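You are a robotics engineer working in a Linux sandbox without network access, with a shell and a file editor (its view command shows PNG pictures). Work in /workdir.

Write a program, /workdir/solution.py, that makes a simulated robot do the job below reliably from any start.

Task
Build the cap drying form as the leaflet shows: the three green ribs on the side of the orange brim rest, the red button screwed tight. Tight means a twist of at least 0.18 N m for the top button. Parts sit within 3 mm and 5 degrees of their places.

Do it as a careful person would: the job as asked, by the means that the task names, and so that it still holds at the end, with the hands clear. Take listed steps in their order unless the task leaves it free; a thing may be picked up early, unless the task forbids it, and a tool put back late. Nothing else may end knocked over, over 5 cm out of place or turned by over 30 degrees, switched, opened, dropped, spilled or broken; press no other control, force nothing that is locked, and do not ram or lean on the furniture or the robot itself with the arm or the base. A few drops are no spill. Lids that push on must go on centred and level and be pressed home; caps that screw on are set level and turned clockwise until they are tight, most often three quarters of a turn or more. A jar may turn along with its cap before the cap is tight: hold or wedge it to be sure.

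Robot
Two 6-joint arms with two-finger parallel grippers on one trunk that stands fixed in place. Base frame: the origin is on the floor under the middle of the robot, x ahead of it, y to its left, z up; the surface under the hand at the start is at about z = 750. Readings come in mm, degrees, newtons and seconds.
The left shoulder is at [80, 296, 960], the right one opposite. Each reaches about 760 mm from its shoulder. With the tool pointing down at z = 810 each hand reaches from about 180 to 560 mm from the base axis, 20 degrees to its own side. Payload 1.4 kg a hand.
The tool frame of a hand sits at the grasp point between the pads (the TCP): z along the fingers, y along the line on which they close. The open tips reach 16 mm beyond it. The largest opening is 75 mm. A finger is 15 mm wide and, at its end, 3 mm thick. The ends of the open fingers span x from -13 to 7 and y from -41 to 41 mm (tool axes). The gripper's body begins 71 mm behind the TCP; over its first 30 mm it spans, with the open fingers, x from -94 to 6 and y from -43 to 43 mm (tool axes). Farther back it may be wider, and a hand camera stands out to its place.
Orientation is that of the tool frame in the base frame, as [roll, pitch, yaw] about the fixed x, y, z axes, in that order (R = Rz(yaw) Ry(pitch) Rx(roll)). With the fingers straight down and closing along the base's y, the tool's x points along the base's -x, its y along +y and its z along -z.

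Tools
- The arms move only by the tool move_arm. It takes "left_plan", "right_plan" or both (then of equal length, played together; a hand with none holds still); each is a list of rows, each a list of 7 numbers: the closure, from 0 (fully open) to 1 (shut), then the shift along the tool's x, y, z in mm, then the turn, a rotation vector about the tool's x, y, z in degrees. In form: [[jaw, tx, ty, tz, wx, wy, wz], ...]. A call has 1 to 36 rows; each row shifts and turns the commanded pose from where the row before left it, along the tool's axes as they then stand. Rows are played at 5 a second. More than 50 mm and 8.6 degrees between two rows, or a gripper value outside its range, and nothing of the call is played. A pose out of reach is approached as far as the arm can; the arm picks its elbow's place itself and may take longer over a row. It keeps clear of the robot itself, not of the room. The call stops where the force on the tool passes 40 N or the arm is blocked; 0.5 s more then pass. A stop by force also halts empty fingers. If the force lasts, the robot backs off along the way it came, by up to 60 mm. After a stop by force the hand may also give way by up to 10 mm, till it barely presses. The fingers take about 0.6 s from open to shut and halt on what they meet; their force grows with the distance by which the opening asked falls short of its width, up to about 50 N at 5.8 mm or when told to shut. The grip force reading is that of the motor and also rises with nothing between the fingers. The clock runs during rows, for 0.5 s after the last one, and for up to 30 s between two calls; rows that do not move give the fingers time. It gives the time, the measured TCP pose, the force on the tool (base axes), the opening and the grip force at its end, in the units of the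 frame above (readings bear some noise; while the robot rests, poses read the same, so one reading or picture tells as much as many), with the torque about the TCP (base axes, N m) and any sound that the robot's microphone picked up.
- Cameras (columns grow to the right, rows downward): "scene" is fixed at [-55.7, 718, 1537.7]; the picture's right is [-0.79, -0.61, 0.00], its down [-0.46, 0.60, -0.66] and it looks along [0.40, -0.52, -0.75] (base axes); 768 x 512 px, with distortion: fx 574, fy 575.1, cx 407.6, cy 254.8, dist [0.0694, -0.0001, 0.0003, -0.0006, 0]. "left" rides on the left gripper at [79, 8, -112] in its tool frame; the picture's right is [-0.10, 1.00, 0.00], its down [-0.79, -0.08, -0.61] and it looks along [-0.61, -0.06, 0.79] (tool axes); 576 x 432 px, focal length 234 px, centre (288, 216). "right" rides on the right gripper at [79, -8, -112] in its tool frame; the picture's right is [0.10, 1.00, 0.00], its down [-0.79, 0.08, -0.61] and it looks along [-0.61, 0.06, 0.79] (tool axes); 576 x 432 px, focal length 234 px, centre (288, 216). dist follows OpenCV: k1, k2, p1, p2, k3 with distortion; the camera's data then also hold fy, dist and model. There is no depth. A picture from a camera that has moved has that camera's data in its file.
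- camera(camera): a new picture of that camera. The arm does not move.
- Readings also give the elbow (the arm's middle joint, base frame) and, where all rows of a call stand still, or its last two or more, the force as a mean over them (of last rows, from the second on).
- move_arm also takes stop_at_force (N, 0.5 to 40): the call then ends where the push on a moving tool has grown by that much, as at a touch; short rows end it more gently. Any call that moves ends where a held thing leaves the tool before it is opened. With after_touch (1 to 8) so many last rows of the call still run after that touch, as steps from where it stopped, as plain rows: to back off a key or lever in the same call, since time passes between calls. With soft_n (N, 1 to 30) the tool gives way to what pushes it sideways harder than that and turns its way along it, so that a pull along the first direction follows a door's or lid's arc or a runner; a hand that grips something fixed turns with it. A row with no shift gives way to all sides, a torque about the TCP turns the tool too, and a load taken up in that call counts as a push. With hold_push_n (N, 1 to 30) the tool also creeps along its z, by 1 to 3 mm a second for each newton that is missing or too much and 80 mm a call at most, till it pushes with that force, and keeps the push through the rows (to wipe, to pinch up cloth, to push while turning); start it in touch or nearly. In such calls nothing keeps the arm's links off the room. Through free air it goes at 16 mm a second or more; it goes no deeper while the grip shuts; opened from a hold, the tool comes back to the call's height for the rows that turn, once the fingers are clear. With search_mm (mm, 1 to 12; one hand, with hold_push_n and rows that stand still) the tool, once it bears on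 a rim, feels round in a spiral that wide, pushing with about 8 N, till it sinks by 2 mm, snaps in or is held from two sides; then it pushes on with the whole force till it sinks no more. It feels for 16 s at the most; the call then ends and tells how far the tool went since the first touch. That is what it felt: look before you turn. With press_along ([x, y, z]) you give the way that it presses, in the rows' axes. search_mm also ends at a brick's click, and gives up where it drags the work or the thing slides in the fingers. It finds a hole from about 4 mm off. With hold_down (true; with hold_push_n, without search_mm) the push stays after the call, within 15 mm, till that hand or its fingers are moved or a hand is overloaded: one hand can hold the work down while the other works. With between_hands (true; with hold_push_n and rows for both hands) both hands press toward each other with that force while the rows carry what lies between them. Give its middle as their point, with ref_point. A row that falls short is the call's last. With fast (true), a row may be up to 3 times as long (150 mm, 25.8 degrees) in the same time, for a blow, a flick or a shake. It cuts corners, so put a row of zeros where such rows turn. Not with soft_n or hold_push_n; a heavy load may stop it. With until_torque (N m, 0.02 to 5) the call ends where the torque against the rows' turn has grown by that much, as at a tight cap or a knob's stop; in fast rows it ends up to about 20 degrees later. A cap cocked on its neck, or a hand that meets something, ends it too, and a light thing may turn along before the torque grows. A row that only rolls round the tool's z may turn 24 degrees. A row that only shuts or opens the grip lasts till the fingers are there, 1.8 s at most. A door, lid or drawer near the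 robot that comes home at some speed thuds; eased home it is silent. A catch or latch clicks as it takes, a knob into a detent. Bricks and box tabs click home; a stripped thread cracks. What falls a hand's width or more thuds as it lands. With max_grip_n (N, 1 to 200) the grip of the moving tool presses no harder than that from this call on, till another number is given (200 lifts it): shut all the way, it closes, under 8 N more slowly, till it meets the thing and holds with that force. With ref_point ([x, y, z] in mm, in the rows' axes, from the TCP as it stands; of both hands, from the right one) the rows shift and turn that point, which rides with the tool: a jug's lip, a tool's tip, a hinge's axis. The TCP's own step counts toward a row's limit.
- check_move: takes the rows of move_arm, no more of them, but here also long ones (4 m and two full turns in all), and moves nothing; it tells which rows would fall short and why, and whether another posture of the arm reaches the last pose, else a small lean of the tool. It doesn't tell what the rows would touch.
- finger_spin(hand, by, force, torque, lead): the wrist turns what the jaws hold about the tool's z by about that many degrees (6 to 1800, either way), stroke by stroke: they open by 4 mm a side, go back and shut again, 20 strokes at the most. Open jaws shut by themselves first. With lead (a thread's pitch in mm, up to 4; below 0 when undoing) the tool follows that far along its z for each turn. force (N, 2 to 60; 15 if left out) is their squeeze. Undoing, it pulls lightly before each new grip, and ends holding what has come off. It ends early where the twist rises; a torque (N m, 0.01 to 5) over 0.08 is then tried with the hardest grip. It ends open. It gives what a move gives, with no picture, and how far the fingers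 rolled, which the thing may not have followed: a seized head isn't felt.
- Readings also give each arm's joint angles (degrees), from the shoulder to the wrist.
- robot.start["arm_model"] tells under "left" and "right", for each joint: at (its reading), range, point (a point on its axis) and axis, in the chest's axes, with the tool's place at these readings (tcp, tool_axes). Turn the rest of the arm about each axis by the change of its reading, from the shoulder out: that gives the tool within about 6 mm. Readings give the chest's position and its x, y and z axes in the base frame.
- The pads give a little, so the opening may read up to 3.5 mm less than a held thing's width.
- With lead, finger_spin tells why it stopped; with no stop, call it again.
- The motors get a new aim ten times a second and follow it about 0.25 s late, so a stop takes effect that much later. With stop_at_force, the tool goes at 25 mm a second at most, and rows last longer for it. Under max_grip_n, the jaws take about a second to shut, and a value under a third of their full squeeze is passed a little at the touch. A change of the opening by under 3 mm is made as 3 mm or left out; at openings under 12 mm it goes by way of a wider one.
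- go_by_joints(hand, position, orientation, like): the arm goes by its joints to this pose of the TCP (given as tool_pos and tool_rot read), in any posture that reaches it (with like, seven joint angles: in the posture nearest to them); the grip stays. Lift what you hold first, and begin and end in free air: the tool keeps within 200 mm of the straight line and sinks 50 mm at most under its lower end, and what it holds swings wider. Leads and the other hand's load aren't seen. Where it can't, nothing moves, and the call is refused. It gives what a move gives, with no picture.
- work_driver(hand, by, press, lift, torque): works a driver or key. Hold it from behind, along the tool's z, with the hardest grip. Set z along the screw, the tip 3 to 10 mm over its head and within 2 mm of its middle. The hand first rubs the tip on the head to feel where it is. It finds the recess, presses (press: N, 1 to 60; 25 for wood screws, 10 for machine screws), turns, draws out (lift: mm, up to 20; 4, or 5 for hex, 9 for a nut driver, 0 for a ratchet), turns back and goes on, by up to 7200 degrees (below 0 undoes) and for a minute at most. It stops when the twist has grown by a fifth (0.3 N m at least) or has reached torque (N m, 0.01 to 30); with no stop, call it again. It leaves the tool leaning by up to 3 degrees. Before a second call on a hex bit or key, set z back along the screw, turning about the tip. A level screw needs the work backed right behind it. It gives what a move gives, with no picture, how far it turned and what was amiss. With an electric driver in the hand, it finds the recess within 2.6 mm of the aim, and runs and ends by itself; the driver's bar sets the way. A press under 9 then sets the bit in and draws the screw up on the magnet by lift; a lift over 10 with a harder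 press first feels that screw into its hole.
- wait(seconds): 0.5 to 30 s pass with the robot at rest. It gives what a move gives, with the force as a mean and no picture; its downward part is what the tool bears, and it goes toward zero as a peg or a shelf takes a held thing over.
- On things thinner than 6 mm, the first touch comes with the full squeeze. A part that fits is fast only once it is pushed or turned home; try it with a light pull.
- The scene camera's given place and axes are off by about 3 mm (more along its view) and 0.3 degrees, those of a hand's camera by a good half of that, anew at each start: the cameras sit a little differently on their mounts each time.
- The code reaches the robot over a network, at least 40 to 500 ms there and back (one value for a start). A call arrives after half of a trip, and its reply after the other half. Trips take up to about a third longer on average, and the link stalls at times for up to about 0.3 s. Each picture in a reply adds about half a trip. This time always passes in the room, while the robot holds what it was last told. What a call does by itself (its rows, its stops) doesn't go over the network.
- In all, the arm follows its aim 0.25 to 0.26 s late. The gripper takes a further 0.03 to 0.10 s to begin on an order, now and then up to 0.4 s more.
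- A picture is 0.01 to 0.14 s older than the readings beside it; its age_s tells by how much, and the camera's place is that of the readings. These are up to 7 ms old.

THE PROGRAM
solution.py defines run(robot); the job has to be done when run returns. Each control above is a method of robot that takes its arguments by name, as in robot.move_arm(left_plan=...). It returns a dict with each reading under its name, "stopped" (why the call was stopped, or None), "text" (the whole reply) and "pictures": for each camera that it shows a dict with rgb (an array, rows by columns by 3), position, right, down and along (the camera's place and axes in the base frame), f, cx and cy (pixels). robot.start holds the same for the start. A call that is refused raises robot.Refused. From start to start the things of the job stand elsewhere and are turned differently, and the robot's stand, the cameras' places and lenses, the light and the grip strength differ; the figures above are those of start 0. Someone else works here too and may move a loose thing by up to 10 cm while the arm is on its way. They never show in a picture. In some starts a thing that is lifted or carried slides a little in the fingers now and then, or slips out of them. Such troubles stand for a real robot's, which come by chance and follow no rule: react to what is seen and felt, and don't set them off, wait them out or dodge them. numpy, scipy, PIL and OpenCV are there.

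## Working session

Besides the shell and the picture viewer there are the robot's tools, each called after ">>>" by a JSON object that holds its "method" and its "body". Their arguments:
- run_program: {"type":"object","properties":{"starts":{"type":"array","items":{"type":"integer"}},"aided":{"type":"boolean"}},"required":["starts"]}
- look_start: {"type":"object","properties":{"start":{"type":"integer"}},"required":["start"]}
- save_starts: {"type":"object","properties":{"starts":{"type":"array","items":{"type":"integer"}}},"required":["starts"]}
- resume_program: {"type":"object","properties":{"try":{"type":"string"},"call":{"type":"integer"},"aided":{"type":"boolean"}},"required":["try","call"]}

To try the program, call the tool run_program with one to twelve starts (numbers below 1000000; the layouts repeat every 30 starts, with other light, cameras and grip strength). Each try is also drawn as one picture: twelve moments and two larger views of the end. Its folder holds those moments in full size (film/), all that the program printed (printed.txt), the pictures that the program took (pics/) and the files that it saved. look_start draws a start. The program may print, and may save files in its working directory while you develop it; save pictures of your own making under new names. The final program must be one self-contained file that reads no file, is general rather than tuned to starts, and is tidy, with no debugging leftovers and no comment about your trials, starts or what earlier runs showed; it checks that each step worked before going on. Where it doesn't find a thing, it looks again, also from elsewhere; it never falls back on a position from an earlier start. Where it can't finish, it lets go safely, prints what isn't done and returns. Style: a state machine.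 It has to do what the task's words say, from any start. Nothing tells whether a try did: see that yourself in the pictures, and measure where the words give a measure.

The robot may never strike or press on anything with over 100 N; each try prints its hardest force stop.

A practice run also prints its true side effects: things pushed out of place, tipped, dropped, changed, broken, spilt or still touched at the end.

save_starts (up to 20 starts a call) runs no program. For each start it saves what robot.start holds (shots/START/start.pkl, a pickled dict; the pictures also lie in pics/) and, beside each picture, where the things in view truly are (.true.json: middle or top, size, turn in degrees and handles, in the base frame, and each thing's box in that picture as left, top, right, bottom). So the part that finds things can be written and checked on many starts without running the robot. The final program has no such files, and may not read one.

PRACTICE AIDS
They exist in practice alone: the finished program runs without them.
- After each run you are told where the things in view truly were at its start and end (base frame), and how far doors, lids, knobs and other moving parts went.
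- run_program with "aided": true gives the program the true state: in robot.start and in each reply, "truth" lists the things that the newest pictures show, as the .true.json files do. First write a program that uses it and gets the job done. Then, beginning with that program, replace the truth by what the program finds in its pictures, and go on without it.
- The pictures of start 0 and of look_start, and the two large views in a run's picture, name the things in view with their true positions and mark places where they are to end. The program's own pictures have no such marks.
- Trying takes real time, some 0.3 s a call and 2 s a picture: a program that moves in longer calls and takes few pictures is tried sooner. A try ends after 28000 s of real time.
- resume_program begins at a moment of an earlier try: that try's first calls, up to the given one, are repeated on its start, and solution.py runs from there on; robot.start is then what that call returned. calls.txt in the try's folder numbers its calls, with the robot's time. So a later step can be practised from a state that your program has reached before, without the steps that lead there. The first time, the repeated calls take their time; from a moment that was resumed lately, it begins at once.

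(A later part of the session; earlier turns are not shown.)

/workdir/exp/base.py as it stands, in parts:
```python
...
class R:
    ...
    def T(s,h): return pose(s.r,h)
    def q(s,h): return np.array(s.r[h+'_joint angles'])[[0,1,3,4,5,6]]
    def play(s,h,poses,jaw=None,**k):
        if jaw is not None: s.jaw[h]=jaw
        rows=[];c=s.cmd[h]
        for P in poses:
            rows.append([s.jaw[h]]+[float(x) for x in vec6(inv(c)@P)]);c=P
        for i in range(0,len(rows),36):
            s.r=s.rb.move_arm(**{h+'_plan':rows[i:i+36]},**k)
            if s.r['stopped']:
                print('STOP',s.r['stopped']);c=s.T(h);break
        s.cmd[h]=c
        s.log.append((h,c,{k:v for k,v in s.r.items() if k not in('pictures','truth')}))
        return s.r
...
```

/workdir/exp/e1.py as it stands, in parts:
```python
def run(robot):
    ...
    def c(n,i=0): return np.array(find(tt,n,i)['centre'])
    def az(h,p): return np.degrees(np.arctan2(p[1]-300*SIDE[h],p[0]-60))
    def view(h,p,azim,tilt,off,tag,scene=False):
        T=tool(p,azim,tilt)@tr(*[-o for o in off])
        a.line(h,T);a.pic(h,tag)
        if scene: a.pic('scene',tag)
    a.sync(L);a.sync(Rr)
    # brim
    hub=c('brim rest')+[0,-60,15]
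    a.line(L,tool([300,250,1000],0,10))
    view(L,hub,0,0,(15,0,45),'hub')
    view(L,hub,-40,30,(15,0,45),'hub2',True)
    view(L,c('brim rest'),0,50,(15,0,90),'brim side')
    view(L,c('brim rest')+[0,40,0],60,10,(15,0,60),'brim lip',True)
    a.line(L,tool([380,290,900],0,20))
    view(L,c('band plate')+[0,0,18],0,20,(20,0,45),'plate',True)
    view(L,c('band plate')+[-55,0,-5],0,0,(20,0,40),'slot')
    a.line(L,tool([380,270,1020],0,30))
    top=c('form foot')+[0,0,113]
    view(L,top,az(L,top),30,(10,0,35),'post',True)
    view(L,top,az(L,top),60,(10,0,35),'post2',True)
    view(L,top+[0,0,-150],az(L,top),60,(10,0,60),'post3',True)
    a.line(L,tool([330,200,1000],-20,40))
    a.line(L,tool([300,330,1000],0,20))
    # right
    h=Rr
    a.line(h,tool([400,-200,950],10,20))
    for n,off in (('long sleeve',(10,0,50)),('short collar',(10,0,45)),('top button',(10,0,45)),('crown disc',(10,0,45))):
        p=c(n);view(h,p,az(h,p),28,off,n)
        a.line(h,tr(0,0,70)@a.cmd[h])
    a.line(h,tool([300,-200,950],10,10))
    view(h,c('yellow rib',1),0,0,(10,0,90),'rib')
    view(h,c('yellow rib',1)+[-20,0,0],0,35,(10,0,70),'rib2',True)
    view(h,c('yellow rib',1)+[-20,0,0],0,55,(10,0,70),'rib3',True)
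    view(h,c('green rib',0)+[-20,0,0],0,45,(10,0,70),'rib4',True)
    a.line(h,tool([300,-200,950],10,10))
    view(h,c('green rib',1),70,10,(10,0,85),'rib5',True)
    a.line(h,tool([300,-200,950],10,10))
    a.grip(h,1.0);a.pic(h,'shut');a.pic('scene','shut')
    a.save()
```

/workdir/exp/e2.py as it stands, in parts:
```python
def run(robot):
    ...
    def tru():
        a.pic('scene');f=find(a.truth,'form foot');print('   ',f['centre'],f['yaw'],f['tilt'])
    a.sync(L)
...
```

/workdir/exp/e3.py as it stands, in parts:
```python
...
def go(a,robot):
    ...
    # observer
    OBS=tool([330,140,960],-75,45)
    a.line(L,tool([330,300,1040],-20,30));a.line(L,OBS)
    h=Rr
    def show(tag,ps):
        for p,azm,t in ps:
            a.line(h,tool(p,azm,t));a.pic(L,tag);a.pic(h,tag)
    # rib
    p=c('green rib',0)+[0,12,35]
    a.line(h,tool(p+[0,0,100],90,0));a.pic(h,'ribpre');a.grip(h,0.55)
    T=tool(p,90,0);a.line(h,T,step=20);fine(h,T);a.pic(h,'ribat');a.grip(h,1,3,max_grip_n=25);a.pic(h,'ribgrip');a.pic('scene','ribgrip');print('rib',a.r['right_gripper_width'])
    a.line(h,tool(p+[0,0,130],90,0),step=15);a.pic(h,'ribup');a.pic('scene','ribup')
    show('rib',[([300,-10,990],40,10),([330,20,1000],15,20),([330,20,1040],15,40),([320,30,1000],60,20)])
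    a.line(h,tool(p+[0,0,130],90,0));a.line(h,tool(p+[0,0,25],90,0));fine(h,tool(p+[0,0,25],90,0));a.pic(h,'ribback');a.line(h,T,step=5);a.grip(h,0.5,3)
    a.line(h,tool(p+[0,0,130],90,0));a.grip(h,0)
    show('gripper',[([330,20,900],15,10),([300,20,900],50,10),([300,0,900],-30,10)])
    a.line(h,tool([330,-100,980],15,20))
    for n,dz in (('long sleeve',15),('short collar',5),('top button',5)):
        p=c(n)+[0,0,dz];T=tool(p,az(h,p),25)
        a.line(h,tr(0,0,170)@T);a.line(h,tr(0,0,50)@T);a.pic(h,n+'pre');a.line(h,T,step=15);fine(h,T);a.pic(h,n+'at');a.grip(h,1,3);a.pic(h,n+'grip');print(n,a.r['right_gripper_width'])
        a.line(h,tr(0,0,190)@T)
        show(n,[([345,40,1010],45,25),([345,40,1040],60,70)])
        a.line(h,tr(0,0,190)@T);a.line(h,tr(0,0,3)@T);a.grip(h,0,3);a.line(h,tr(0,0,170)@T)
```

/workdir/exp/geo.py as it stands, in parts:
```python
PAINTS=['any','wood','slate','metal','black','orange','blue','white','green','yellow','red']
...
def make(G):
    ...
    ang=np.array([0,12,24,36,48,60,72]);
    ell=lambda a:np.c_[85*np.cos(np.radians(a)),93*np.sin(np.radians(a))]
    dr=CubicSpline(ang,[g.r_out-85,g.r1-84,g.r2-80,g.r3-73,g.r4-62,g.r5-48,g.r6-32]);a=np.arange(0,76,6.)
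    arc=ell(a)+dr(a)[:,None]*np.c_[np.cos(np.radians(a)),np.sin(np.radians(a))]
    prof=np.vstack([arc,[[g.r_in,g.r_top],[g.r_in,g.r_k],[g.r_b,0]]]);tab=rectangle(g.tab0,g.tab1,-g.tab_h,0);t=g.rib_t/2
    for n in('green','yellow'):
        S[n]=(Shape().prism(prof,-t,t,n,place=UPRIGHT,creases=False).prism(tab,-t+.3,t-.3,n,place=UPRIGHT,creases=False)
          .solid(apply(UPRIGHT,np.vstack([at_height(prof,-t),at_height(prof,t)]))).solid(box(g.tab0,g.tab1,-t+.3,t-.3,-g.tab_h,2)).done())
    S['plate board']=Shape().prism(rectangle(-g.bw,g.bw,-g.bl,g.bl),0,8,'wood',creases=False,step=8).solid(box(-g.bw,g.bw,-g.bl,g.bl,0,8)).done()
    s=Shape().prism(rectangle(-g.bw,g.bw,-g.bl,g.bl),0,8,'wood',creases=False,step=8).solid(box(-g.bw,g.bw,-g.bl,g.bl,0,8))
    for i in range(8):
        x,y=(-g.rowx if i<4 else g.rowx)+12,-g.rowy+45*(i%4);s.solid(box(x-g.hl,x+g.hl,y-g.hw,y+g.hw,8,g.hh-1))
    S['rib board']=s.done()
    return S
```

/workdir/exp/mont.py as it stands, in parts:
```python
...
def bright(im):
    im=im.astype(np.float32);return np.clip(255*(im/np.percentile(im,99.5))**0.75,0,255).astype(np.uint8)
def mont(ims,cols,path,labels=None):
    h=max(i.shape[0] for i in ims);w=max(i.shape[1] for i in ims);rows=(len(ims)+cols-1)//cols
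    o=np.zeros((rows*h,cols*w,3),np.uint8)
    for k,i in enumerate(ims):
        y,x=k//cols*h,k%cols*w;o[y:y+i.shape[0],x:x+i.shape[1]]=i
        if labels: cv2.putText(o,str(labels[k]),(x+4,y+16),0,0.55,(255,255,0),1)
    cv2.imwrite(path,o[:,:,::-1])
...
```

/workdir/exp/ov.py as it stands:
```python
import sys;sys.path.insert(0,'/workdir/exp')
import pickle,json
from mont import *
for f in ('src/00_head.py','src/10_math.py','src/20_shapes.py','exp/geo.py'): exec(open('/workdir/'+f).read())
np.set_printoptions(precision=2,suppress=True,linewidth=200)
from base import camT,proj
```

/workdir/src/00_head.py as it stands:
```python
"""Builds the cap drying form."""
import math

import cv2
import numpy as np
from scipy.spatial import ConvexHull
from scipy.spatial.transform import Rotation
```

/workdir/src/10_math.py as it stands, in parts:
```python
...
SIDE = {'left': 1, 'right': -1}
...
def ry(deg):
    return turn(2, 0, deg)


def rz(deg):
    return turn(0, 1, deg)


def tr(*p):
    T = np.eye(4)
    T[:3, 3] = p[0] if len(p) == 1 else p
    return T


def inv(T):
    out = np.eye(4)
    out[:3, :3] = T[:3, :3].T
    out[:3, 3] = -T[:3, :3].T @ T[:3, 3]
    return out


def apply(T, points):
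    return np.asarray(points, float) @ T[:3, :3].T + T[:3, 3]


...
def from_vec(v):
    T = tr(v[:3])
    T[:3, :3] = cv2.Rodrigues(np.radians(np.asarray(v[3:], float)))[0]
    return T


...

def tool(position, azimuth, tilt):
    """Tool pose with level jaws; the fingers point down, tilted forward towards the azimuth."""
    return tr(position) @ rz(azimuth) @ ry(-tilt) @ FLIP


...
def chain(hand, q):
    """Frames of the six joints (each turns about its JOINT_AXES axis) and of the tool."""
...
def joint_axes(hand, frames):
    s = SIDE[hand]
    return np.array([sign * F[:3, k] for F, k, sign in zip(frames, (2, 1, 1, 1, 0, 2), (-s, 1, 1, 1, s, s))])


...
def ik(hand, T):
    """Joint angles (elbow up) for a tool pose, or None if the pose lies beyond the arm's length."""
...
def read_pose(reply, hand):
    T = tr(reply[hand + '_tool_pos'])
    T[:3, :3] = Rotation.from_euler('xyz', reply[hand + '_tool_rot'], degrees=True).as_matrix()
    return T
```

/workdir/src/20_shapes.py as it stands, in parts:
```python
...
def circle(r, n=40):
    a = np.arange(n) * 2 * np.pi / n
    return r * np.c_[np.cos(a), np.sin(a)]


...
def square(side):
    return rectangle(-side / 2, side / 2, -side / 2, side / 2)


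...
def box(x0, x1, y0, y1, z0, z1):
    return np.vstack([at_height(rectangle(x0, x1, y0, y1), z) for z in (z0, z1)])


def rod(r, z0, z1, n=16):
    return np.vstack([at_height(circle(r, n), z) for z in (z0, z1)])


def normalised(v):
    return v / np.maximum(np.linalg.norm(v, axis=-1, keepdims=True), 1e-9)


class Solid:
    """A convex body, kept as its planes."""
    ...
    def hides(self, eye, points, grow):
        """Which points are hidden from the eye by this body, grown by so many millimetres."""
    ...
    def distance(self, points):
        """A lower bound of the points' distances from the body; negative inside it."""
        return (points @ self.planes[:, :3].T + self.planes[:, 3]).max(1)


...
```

```bash
cd /workdir; cat > src/30_picture.py <<'E'
# ---------------------------------------------------------------- pictures

def tone(rgb):
    """Log brightness, redness and blueness of colours that are given relative to the table's."""
    r, g, b = np.moveaxis(np.log(np.maximum(rgb, 0) + 0.045), -1, 0)
    return np.stack([(r + g + b) / 3, r - g, b - g], -1)


def likeness(tones, low, high, soft):
    """How well tones lie in a paint's range: 1 inside, falling off outside."""
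    off = np.maximum(np.maximum(low - tones, tones - high), 0) / soft
    return np.exp(-0.5 * (off * off).sum(-1))


class Picture:
    def __init__(self, name, data):
        self.name = name
        self.raw = np.asarray(data['rgb'], np.float32)
        self.size = np.array(self.raw.shape[1::-1])
        self.focal = np.array([data['f'], data.get('fy', data['f'])], float)
        self.centre = np.array([data['cx'], data['cy']], float) - 0.5
        self.dist = np.asarray(data.get('dist', np.zeros(5)), float)
        u, _, v = np.linalg.svd(np.array([data['right'], data['down'], data['along']], float).T)
        self.given = tr(data['position'])
        self.given[:3, :3] = u @ v
        self.balance(np.full(3, 85.0))

    def balance(self, table_colour):
        self.rgb = cv2.GaussianBlur(self.raw, (0, 0), 0.5) / np.float32(table_colour)
        self.masks = {}

    def project(self, X):
        """Pixels of points in the camera's frame."""
        p = X[..., :2] / np.maximum(X[..., 2:], 1.0)
        if self.dist.any():
            k1, k2, p1, p2, k3 = self.dist
            x, y = p[..., 0], p[..., 1]
            r = np.minimum(x * x + y * y, 2.0)
            gain = 1 + r * (k1 + r * (k2 + r * k3))
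            p = np.stack([x * gain + 2 * p1 * x * y + p2 * (r + 2 * x * x),
                          y * gain + p1 * (r + 2 * y * y) + 2 * p2 * x * y], -1)
        return p * self.focal + self.centre

    def ray(self, pixel):
        p = (np.asarray(pixel, float) - self.centre) / self.focal
        if self.dist.any():
            p = cv2.undistortPoints(p.reshape(1, 1, 2), np.eye(3), self.dist).ravel()
        return np.r_[p, 1.0]

    def inside(self, pixels, margin=4):
        return ((pixels >= margin) & (pixels < self.size - margin)).all(-1)

    def sample(self, image, pixels):
        flat = np.float32(pixels).reshape(len(pixels), -1, 2)
        out = cv2.remap(image, flat, None, cv2.INTER_LINEAR, borderMode=cv2.BORDER_REPLICATE)
        return out.reshape(pixels.shape[:-1] + image.shape[2:])

    def mask(self, paint):
        if paint not in self.masks:
            if 'tones' not in self.masks:
                self.masks['tones'] = tone(cv2.GaussianBlur(self.rgb, (0, 0), 0.7))
            self.masks[paint] = np.float32(likeness(self.masks['tones'], *np.float32(PAINT_RANGE[paint])))
        return self.masks[paint]

    def slopes(self, paint):
        """Gradient of the paint's mask, blurred so that a coarse search doesn't step over an edge."""
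        if (paint, 'slopes') not in self.masks:
            mask = cv2.GaussianBlur(self.mask(paint), (0, 0), 1.2)
            self.masks[paint, 'slopes'] = np.dstack(np.gradient(mask)[::-1]) * np.float32(4)
        return self.masks[paint, 'slopes']

    def best_shift(self, edges, reach):
        """The shift in the picture that lays the edges best on the outline of their paint, and its score."""
        paint = np.bincount(edges.paint).argmax()
        pick = np.flatnonzero((edges.paint == paint) & edges.bounding)
        if len(pick) < 6:
            return np.zeros(2), 0.0
        pick = pick[::len(pick) // 120 + 1]
        steps = np.arange(-reach, reach + 1, 2.0)
        shifts = np.stack(np.meshgrid(steps, steps), -1).reshape(-1, 2)
        slopes = self.sample(self.slopes(paint), edges.pixel[pick, None] + shifts)
        score = np.clip(-(slopes * edges.normal[pick, None]).sum(-1), -0.3, 0.8).mean(0)
        best = (score * (1 - 0.15 * (shifts ** 2).sum(1) / reach ** 2)).argmax()
        return shifts[best], score[best]

    def measure(self, edges, shift, spread):
        """For each model edge point: the offset along its normal of the likeliest edge, and how good that is."""
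        count = int(min(2.5 * spread, 8) * 2) + 5
        offsets = np.arange(-count, count + 1) / 2
        across = edges.normal[:, None, None] * offsets[:, None, None]
        lengthwise = (edges.normal[:, ::-1] * [1, -1])[:, None, None] * np.array([-1., 0, 1])[:, None]
        colours = self.sample(self.rgb, (edges.pixel + shift)[:, None, None] + across + lengthwise).mean(2)
        change = colours[:, 2:] - colours[:, :-2]
        grey = change.mean(-1)
        size = np.sqrt(grey ** 2 + 3 * ((change - grey[..., None]) ** 2).mean(-1))
        before, here, after = size[:, 2:-4], size[:, 3:-3], size[:, 4:-2]
        inner, outer = colours[:, :-8], colours[:, 8:]
        contrast = np.linalg.norm(inner - outer, axis=-1) / (0.3 + (inner + outer).mean(-1))
        low, high, soft = np.moveaxis(PAINT_RANGE[edges.paint][:, :, None], 1, 0)
        own, beyond = likeness(tone(inner), low, high, soft), likeness(tone(outer), low, high, soft)
        coloured = (edges.bounding & (edges.paint != PAINTS.index('metal')))[:, None]
        quality = ((1 - np.exp(-(contrast / 0.12) ** 2)) * (1 - np.exp(-(here / 0.03) ** 2))
                   * np.where(coloured, (0.1 + 0.9 * own) * (1 - 0.6 * beyond), 0.7)
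                   * ((here >= before) & (here > after)))
        offsets = offsets[4:-4]
        strength = np.sqrt(here / (here.max(1, keepdims=True) + 1e-6))
        best = (quality * strength * np.exp(-0.5 * (offsets / spread) ** 2)).argmax(1)
        rows = np.arange(len(best))
        a, b, c = before[rows, best], here[rows, best], after[rows, best]
        fine = np.clip(0.25 * (a - c) / np.minimum(a - 2 * b + c, -1e-6), -0.3, 0.3)
        return offsets[best] + fine + edges.normal @ shift, quality[rows, best]


E
cat > src/40_world.py <<'E'
# ---------------------------------------------------------------- the estimate of the world

def spatial(T):
    """Maps a small local shift and turn (mm, degrees) of the frame T to a twist about the origin."""
    R, G = T[:3, :3], np.zeros((6, 6))
    G[:3, :3] = R
    G[3:, 3:] = np.radians(R)
    G[:3, 3:] = np.cross(T[:3, 3], G[3:, 3:].T).T
    return G


class Edges:
    """The points of a thing's edges that a camera should see."""


class World:
    """Kalman filter over the things' poses, the arms' errors and the cameras' mounts."""

    def __init__(self, reply):
        self.block, self.x, self.P = {}, np.zeros(0), np.zeros((0, 0))
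        self.parent, self.base = {}, {}
        self.joints, self.width, self.mount, self.table_colour = {}, {}, {}, {}
        self.add('scene', [2.5, 2.5, 5, 0.25, 0.25, 0.25])
        for hand in SIDE:
            self.add(hand + ' arm', ARM_SPREAD)
            self.add(hand + ' drift', DRIFT_SPREAD)
            self.add(hand + ' mount', [1.2, 1.2, 1.2, 0.15, 0.15, 0.15])
            self.mount[hand] = inv(read_pose(reply, hand)) @ Picture(hand, reply['pictures'][hand]).given
        self.follow(reply)

    def add(self, name, spread):
        """Starts a part of the state afresh."""
        if name not in self.block:
            n, m = len(self.x), len(spread)
            self.block[name] = slice(n, n + m)
            self.x, self.P = np.pad(self.x, (0, m)), np.pad(self.P, (0, m))
        b = self.block[name]
        self.x[b], self.P[b, :], self.P[:, b] = 0, 0, 0
        self.P[b, b] = np.diag(np.square(spread, dtype=float))

    def loosen(self, name, spread):
        b = self.block[name]
        self.P[b, b] += np.diag(np.square(spread, dtype=float))

    def put(self, name, pose, spread, parent=None):
        """Sets where a thing is believed to be, and what it moves with."""
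        self.parent[name] = parent
        self.base[name] = pose if parent is None else inv(self.pose(parent)) @ pose
        self.add(name, spread)

    def forget(self, name):
        self.parent.pop(name, None)

    def follow(self, reply):
        """Takes in new readings. The part of a hand's error that its model misses fades as it travels."""
        for hand in SIDE:
            q = ik(hand, read_pose(reply, hand))
            if q is None:
                q = np.array(reply[hand + '_joint angles'])[[0, 1, 3, 4, 5, 6]]
            if hand in self.joints:
                keep, b = math.exp(-np.linalg.norm(q - self.joints[hand]) / DRIFT_LENGTH), self.block[hand + ' drift']
                self.x[b] *= keep
                self.P[b, :] *= keep
                self.P[:, b] *= keep
                self.loosen(hand + ' drift', DRIFT_SPREAD * math.sqrt(1 - keep * keep))
            self.joints[hand], self.width[hand] = q, reply[hand + '_gripper_width']

    def true_chain(self, hand, q):
        return chain(hand, q + error_terms(hand, q) @ self.x[self.block[hand + ' arm']])

    def true_tool(self, hand, q):
        return self.true_chain(hand, q)[-1] @ from_vec(self.x[self.block[hand + ' drift']])

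    def pose(self, name):
        if name in SIDE:
            return self.true_tool(name, self.joints[name])
        T = self.base[name] @ from_vec(self.x[self.block[name]])
        return T if self.parent[name] is None else self.pose(self.parent[name]) @ T

    def twists(self, name):
        """How the named frame moves with the state."""
        if name in SIDE:
            G, frames = np.zeros((6, len(self.x))), self.true_chain(name, self.joints[name])
            axes = np.radians(joint_axes(name, frames))
            per_joint = np.c_[np.cross([F[:3, 3] for F in frames[:6]], axes), axes].T
            G[:, self.block[name + ' arm']] = per_joint @ error_terms(name, self.joints[name])
            G[:, self.block[name + ' drift']] = spatial(frames[-1])
            return G
        G = np.zeros((6, len(self.x))) if self.parent[name] is None else self.twists(self.parent[name])
        G[:, self.block[name]] += spatial(self.pose(name))
        return G

    def camera(self, picture):
        """The camera's pose, and how it moves with the state."""
        if picture.name in SIDE:
            b, G = self.block[picture.name + ' mount'], self.twists(picture.name)
            C = self.pose(picture.name) @ self.mount[picture.name] @ from_vec(self.x[b])
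        else:
            b, G = self.block['scene'], np.zeros((6, len(self.x)))
            C = picture.given @ from_vec(self.x[b])
        G[:, b] += spatial(C)
        return C, G

    def doubt(self, name, other):
        """Standard deviations of a frame's pose (its own axes) relative to another."""
        G = np.linalg.solve(spatial(self.pose(name)), self.twists(name) - self.twists(other))
        return np.sqrt(np.einsum('ij,jk,ik->i', G, self.P, G).clip(0))

    def occluders(self):
        """(name, pose, solid, margin) of all that can hide something."""
        out = []
        for name in self.parent:
            T = self.pose(name)
            out += [(name, T, solid, -0.4) for solid in shape_of(name).solids]
        for hand in SIDE:
            frames = self.true_chain(hand, self.joints[hand])
            out += [(hand, T, solid, 2.0) for T, solid in hand_solids(hand, self.pose(hand), self.width[hand])]
            out += [(hand, frames[k], solid, 3.0) for k, solid in LINK_SOLIDS]
        return out

    def edges(self, name, picture, C, occluders, pose=None):
        shape, T = shape_of(name), self.pose(name) if pose is None else pose
        sight = normalised(apply(inv(T), C[:3, 3]) - shape.points)
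        first, second = (shape.first * sight).sum(1), (shape.second * sight).sum(1)
        outline = (first > 0) != (second > 0)
        pick = np.flatnonzero(outline | (shape.sharp & (first > 0) & (second > 0)))
        local = inv(C) @ T
        X = apply(local, shape.points[pick])
        pixel = picture.project(X)
        tangent = picture.project(X + 0.1 * shape.along[pick] @ local[:3, :3].T) - pixel
        span = np.linalg.norm(tangent, axis=1) * 10 * shape.length[pick]
        keep = (X[:, 2] > 25) & picture.inside(pixel) & (np.diff(np.floor(np.cumsum(span) / 2.5), prepend=0) > 0)
        pick, X, pixel, tangent = pick[keep], X[keep], pixel[keep], tangent[keep]
        world, shown = apply(C, X), np.ones(len(X), bool)
        for owner, F, solid, margin in occluders:
            if owner == name and pose is not None:
                continue
            back = inv(F)
            eye = apply(back, C[:3, 3])
            if shown.any() and (owner != picture.name or solid.distance(eye[None])[0] > 5):
                shown[shown] = ~solid.hides(eye, apply(back, world[shown]), margin)
        if pose is not None:
            for solid in shape.solids:
                shown &= ~solid.hides(apply(inv(T), C[:3, 3]), shape.points[pick], -0.4)
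        edges = Edges()
        pick, X, edges.pixel, edges.world = pick[shown], X[shown], pixel[shown], world[shown]
        normal = normalised(tangent[shown][:, ::-1] * [1, -1])
        rim = np.where((np.abs(shape.first[pick, 2]) < 0.5)[:, None], shape.first[pick], shape.second[pick])
        outward = np.where(shape.hole[pick, None], rim, shape.first[pick] + shape.second[pick])
        bulge = picture.project(X + 0.1 * outward @ local[:3, :3].T) - edges.pixel
        edges.normal = normal * np.where((bulge * normal).sum(1) < 0, -1, 1)[:, None]
        edges.index, edges.paint, edges.bounding = pick, shape.paint[pick], (outline | shape.hole)[pick]
        weighted = edges.normal * picture.focal / X[:, 2:]
        edges.pull = np.c_[weighted, -(weighted * X[:, :2]).sum(1) / X[:, 2]] @ C[:3, :3].T
        edges.jacobian = np.c_[edges.pull, np.cross(edges.world, edges.pull)]
        return edges

    def pixel_doubt(self, edges, G):
        return math.sqrt(np.einsum('ij,jk,ik->i', edges.jacobian, G @ self.P @ G.T, edges.jacobian).max())

    def match(self, picture, name, reach=None):
        """Fits a thing to the picture and updates the estimate if it fits. Returns the share of its edges found,
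        or None if too little of it is in view."""
        occluders, start, score = self.occluders(), self.x.copy(), 0.0
        C, camera = self.camera(picture)
        edges = self.edges(name, picture, C, occluders)
        if len(edges.index) < MIN_EDGE_POINTS:
            return None
        doubt, shift = self.pixel_doubt(edges, self.twists(name) - camera), np.zeros(2)
        reach = reach or min(3 * doubt, 45)
        if reach > 3:
            shift = picture.best_shift(edges, 2 * math.ceil(reach / 2))[0]
        for spread in (3.0, 2.0, 1.5, 1.0, 1.0) if doubt > 2.5 else (1.5, 1.0, 1.0):
            offset, quality = picture.measure(edges, shift, spread)
            G = self.twists(name) - camera
            J = np.c_[edges.jacobian, edges.bounding]
            target = offset + edges.jacobian @ G @ (self.x - start)
            miss = offset - edges.normal @ shift
            PG = self.P @ G.T
            prior = np.pad(G @ PG, (0, 1))
            prior[6, 6] = EDGE_BIAS ** 2
            for scale in (spread, 0.5 * spread, 0.4 * spread):
                weight = quality / (1 + (miss / scale) ** 2) ** 2
                weight = weight / EDGE_NOISE ** 2 / (1 + weight.sum() / EDGE_COUNT)
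                H = J.T @ (weight[:, None] * J)
                gain = np.linalg.solve(np.eye(7) + H @ prior, np.c_[H, J.T @ (weight * target)])
                miss = target - J @ prior @ gain[:, 7]
            score = float((np.minimum(quality / 0.3, 1) * np.exp(-0.5 * (miss / 0.8) ** 2)).mean())
            self.x = start + PG @ gain[:6, 7]
            self.surprise = math.sqrt(max(gain[:6, 7] @ prior[:6, :6] @ gain[:6, 7], 0))
            self.last = edges, miss, weight
            C, camera = self.camera(picture)
            edges, shift = self.edges(name, picture, C, self.occluders()), np.zeros(2)
            if len(edges.index) < MIN_EDGE_POINTS:
                score = 0.0
                break
        if score < GOOD_FIT or self.surprise > MAX_SURPRISE:
            self.x = start
            return min(score, GOOD_FIT - 0.01)
        self.P = self.P - PG @ gain[:6, :6] @ PG.T
        self.P = (self.P + self.P.T) / 2
        return score


E
cat >> exp/geo.py <<'E'
PAINT_RANGE=np.array([
 [[-9,-9,-9],[9,9,9],[1,1,1]],
 [[-0.8,0.07,-0.52],[0.25,0.25,-0.22],[.25,.05,.06]],
 [[-1.3,-0.17,-0.09],[-0.42,-0.04,0.06],[.1,.04,.05]],
 [[-9,-9,-9],[9,9,9],[1,1,1]],
 [[-3,-0.12,-0.2],[-0.9,0.1,0.05],[.15,.08,.1]],
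 [[-1.3,0.4,-1.5],[0.2,0.85,-0.5],[.3,.07,.1]],
 [[-1.5,-0.7,0.2],[0.1,-0.15,0.7],[.3,.08,.06]],
 [[0.18,-0.07,-0.17],[1.5,0.04,-0.03],[.07,.04,.04]],
 [[-1.7,-0.8,-0.8],[0.0,-0.22,-0.25],[.3,.06,.08]],
 [[-1.5,0.0,-1.9],[0.2,0.24,-0.72],[.3,.06,.1]],
 [[-1.5,0.7,-0.35],[0.1,1.5,0.1],[.3,.12,.08]]])
def finger(s):
    return Solid(np.array([[7,0,16],[-9,0,16],[7,3,16],[-9,3,16],[8,0,-70],[-55,0,-70],[-55,0,-45],[8,26,-70],[-55,22,-70],[8,26,-58]])*[1,s,1])
FINGERS={s:[finger(s),Solid(box(-96,8,0,20,-72,-54)*[1,s,1])] for s in(1,-1)}
PALM=[Solid(box(-94,8,-46,46,-101,-70)),Solid(rod(31,-170,-101)+[-44,0,0]),Solid(box(-96,-70,-18,18,-128,-101))]
def hand_solids(hand,T,width):
    out=[(T@tr(0,s*width/2,0),f) for s in(1,-1) for f in FINGERS[s]]+[(T,p) for p in PALM]
    return out+[(T@tr(0,8*SIDE[hand],0),p) for p in CAMERA]
CAMERA=[Solid(box(-14,14,-14,14,-14,14)@ry(-37.6)[:3,:3].T+[88,0,-124]),Solid(box(-16,85,-6,6,-132,-118))]
LINK_SOLIDS=[(1,Solid(box(-32,32,-36,36,-30,290))),(2,Solid(np.vstack([box(-40,50,-40,40,-30,90),box(200,280,-32,32,25,95)]))),(3,Solid(box(-35,85,-32,32,-105,25)))]
SHAPES=make(G)
def shape_of(n): return SHAPES[n] if n in SHAPES else SHAPES[n.split()[0]]
ARM_SPREAD=np.zeros(6);DRIFT_SPREAD=np.array([6,6,6,3,3,3.]);DRIFT_LENGTH=30
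def error_terms(h,q): return np.eye(6)
MIN_EDGE_POINTS=12;EDGE_BIAS=0.15;EDGE_NOISE=0.4;EDGE_COUNT=40;GOOD_FIT=0.4;MAX_SURPRISE=8
E
cat >> exp/ov.py <<'E'
for f in ('src/30_picture.py','src/40_world.py'): exec(open('/workdir/'+f).read())
NAMES={'form foot':'foot','long sleeve':'sleeve','short collar':'collar','crown disc':'disc','top button':'button','band plate':'plate','brim rest':'brim','green rib':'green','yellow rib':'yellow','rib board':'rib board','plate board':'plate board'}
def truth_poses(tt):
    out={};k=0
    for t in tt:
        n=NAMES.get(t['name'])
        if n is None or t['tilt']: continue
        T=tr(t['centre'][0],t['centre'][1],t['foot_top_z'][0])@rz(t['yaw'])
        if n in('green','yellow'): T=T@tr(-G['rmid'],0,G['tab_h']+1);n=f'{n} {k}';k+=1
        if n=='brim': T=T@rz(-90)@tr(-62.5,0,0)
        out[n]=T
    return out
def set_table(w,pic):
    C=w.camera(pic)[0];f=w.pose('foot')[:3,3];P=np.array([[x,y,750] for x in np.arange(f[0]-100,f[0]+150,10) for y in np.arange(f[1]-110,f[1]+110,10) if np.hypot(x-f[0],y-f[1])>90]);sh=np.ones(len(P),bool)
    for o,F,s,m in w.occluders():
        e=apply(inv(F),C[:3,3])
        if s.distance(e[None])[0]>5: sh&=~s.hides(e,apply(inv(F),P),4)
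    px=pic.project(apply(inv(C),P));sh&=pic.inside(px)
    return np.median(pic.sample(pic.raw,px[sh][:,None])[:,0],0) if sh.sum()>10 else None
def draw(w,pic,names,f=2,solids=False):
    im=cv2.resize(bright(pic.raw),None,fx=f,fy=f,interpolation=cv2.INTER_CUBIC);C=w.camera(pic)[0];oc=w.occluders()
    for n in names:
        e=w.edges(n,pic,C,oc)
        if len(e.index)==0: continue
        off,q=pic.measure(e,np.zeros(2),1.0)
        for p,o,qq in zip(e.pixel,off,q):
            cv2.circle(im,tuple(np.int32(((p+.5)*f-.5)*8)),8,(0,255,0) if abs(o)<.8 and qq>.2 else (255,0,0),-1,cv2.LINE_AA,3)
    if solids:
        for o,F,s,m in oc:
            X=apply(inv(C)@F,s.corners)
            if o in SIDE and X[:,2].min()>10: cv2.polylines(im,[cv2.convexHull(np.int32((pic.project(X)+.5)*f))],True,(0,255,255),1)
    return im
E
cat > exp/t1.py <<'E'
exec(open('/workdir/exp/ov.py').read())
import time
ims=[]
for s,cam in ((0,'left'),(4,'right'),(8,'left'),(12,'left')):
    d=pickle.load(open(f'/workdir/shots/{s}/start.pkl','rb'))
    tt=json.load(open(f'/workdir/shots/{s}/pics/000_scene.true.json'))['things']
    w=World(d)
    for n,T in truth_poses(tt).items(): w.put(n,T,[.4,.4,.2,.2,.2,.4])
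    pic=Picture(cam,d['pictures'][cam]);pic.balance(set_table(w,pic))
    t=time.time();sc={}
    for n in sorted(w.parent,key=lambda n:['foot','plate','brim','rib board'].index(n) if n in['foot','plate','brim','rib board'] else 9): sc[n]=w.match(pic,n)
    print(time.time()-t,{k:v and round(v,2) for k,v in sc.items()},w.x[w.block[cam+' drift']])
    ims.append(draw(w,pic,list(w.parent),2,True)[40:700,150:1100])
mont(ims,2,'/workdir/v/a.png')
E
python3 exp/t1.py
```

```text
0.3509862422943115 {'foot': 0.05, 'plate': 0.73, 'brim': 0.75, 'rib board': 0.91, 'sleeve': None, 'collar': None, 'disc': 0.89, 'green 0': 0.71, 'green 1': 0.56, 'green 2': 0.68, 'yellow 3': 0.58, 'yellow 4': 0.76, 'yellow 5': 0.77, 'yellow 6': 0.61, 'yellow 7': 0.69, 'button': None} [ 3.88  4.05  0.19 -0.1   1.5   3.37]
0.3051638603210449 {'foot': 0.08, 'plate': 0.67, 'brim': 0.57, 'rib board': 0.89, 'sleeve': 0.91, 'disc': 0.72, 'green 0': 0.61, 'green 1': 0.74, 'green 2': 0.57, 'yellow 3': 0.45, 'yellow 4': 0.76, 'yellow 5': 0.64, 'yellow 6': 0.68, 'yellow 7': 0.74, 'button': None} [-0.65 -3.8  -0.19 -0.16  2.87 -0.24]
0.26598525047302246 {'foot': 0.86, 'plate': 0.73, 'brim': 0.58, 'sleeve': None, 'collar': None, 'disc': None, 'green 0': 0.63, 'green 1': 0.53, 'green 2': 0.54, 'yellow 3': 0.65, 'yellow 4': 0.6, 'yellow 5': 0.53, 'yellow 6': 0.53, 'yellow 7': 0.62, 'button': None} [ 5.77 -0.83  2.33  1.58  0.01 -0.98]
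0.322521448135376 {'foot': 0.77, 'plate': 0.73, 'brim': 0.73, 'rib board': 0.95, 'sleeve': 0.97, 'collar': None, 'disc': 0.29, 'green 0': 0.89, 'green 1': 0.54, 'green 2': 0.63, 'yellow 3': 0.7, 'yellow 4': 0.47, 'yellow 5': 0.78, 'yellow 6': 0.74, 'yellow 7': 0.69, 'button': None} [ 2.27  2.55 -1.44  0.04  0.53  3.18]
```

View /workdir/v/a.png

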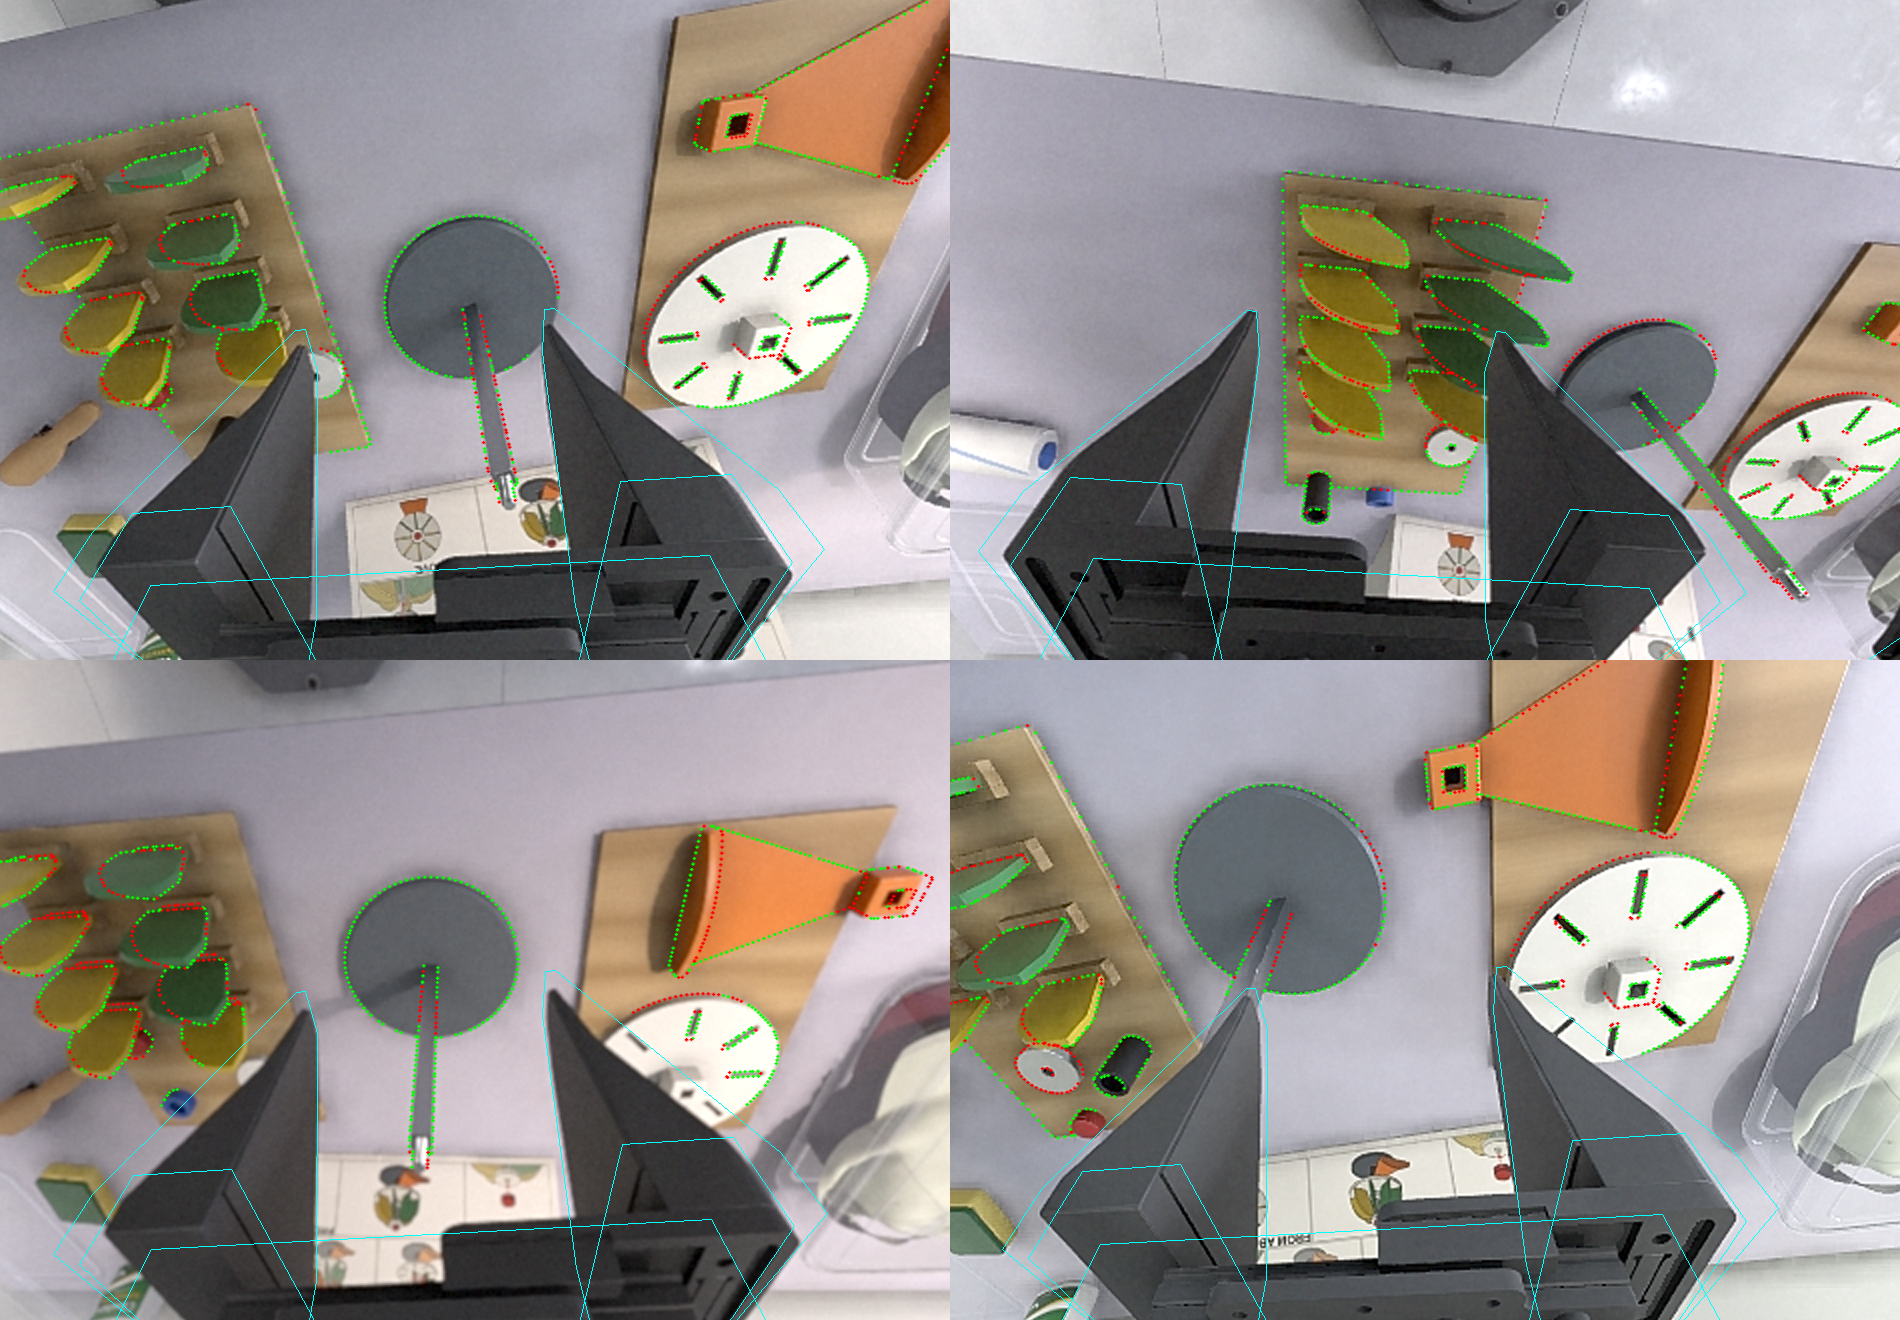

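```bash
cd /workdir; ls; ls src exp v runs | head -120; wc -l src/* exp/*
```

```text
exp
kin0.py
pics
runs
shots
solution.py
src
start0
v
exp:
base.py
e1.py
e2.py
e3.py
geo.py
mont.py
ov.py
t1.py

runs:
003_start1
004_start1
005_start1
006_start4
007_start1
007_start2
007_start3
007_start7
008_start1
008_start4

src:
00_head.py
10_math.py
20_shapes.py
30_picture.py
40_world.py

v:
a.png
b.png
m0.png
m1.png
m2.png
    8 src/00_head.py
  145 src/10_math.py
  102 src/20_shapes.py
  113 src/30_picture.py
  204 src/40_world.py
   86 exp/base.py
   43 exp/e1.py
   24 exp/e2.py
   53 exp/e3.py
   65 exp/geo.py
   11 exp/mont.py
   38 exp/ov.py
   14 exp/t1.py
  906 total
```

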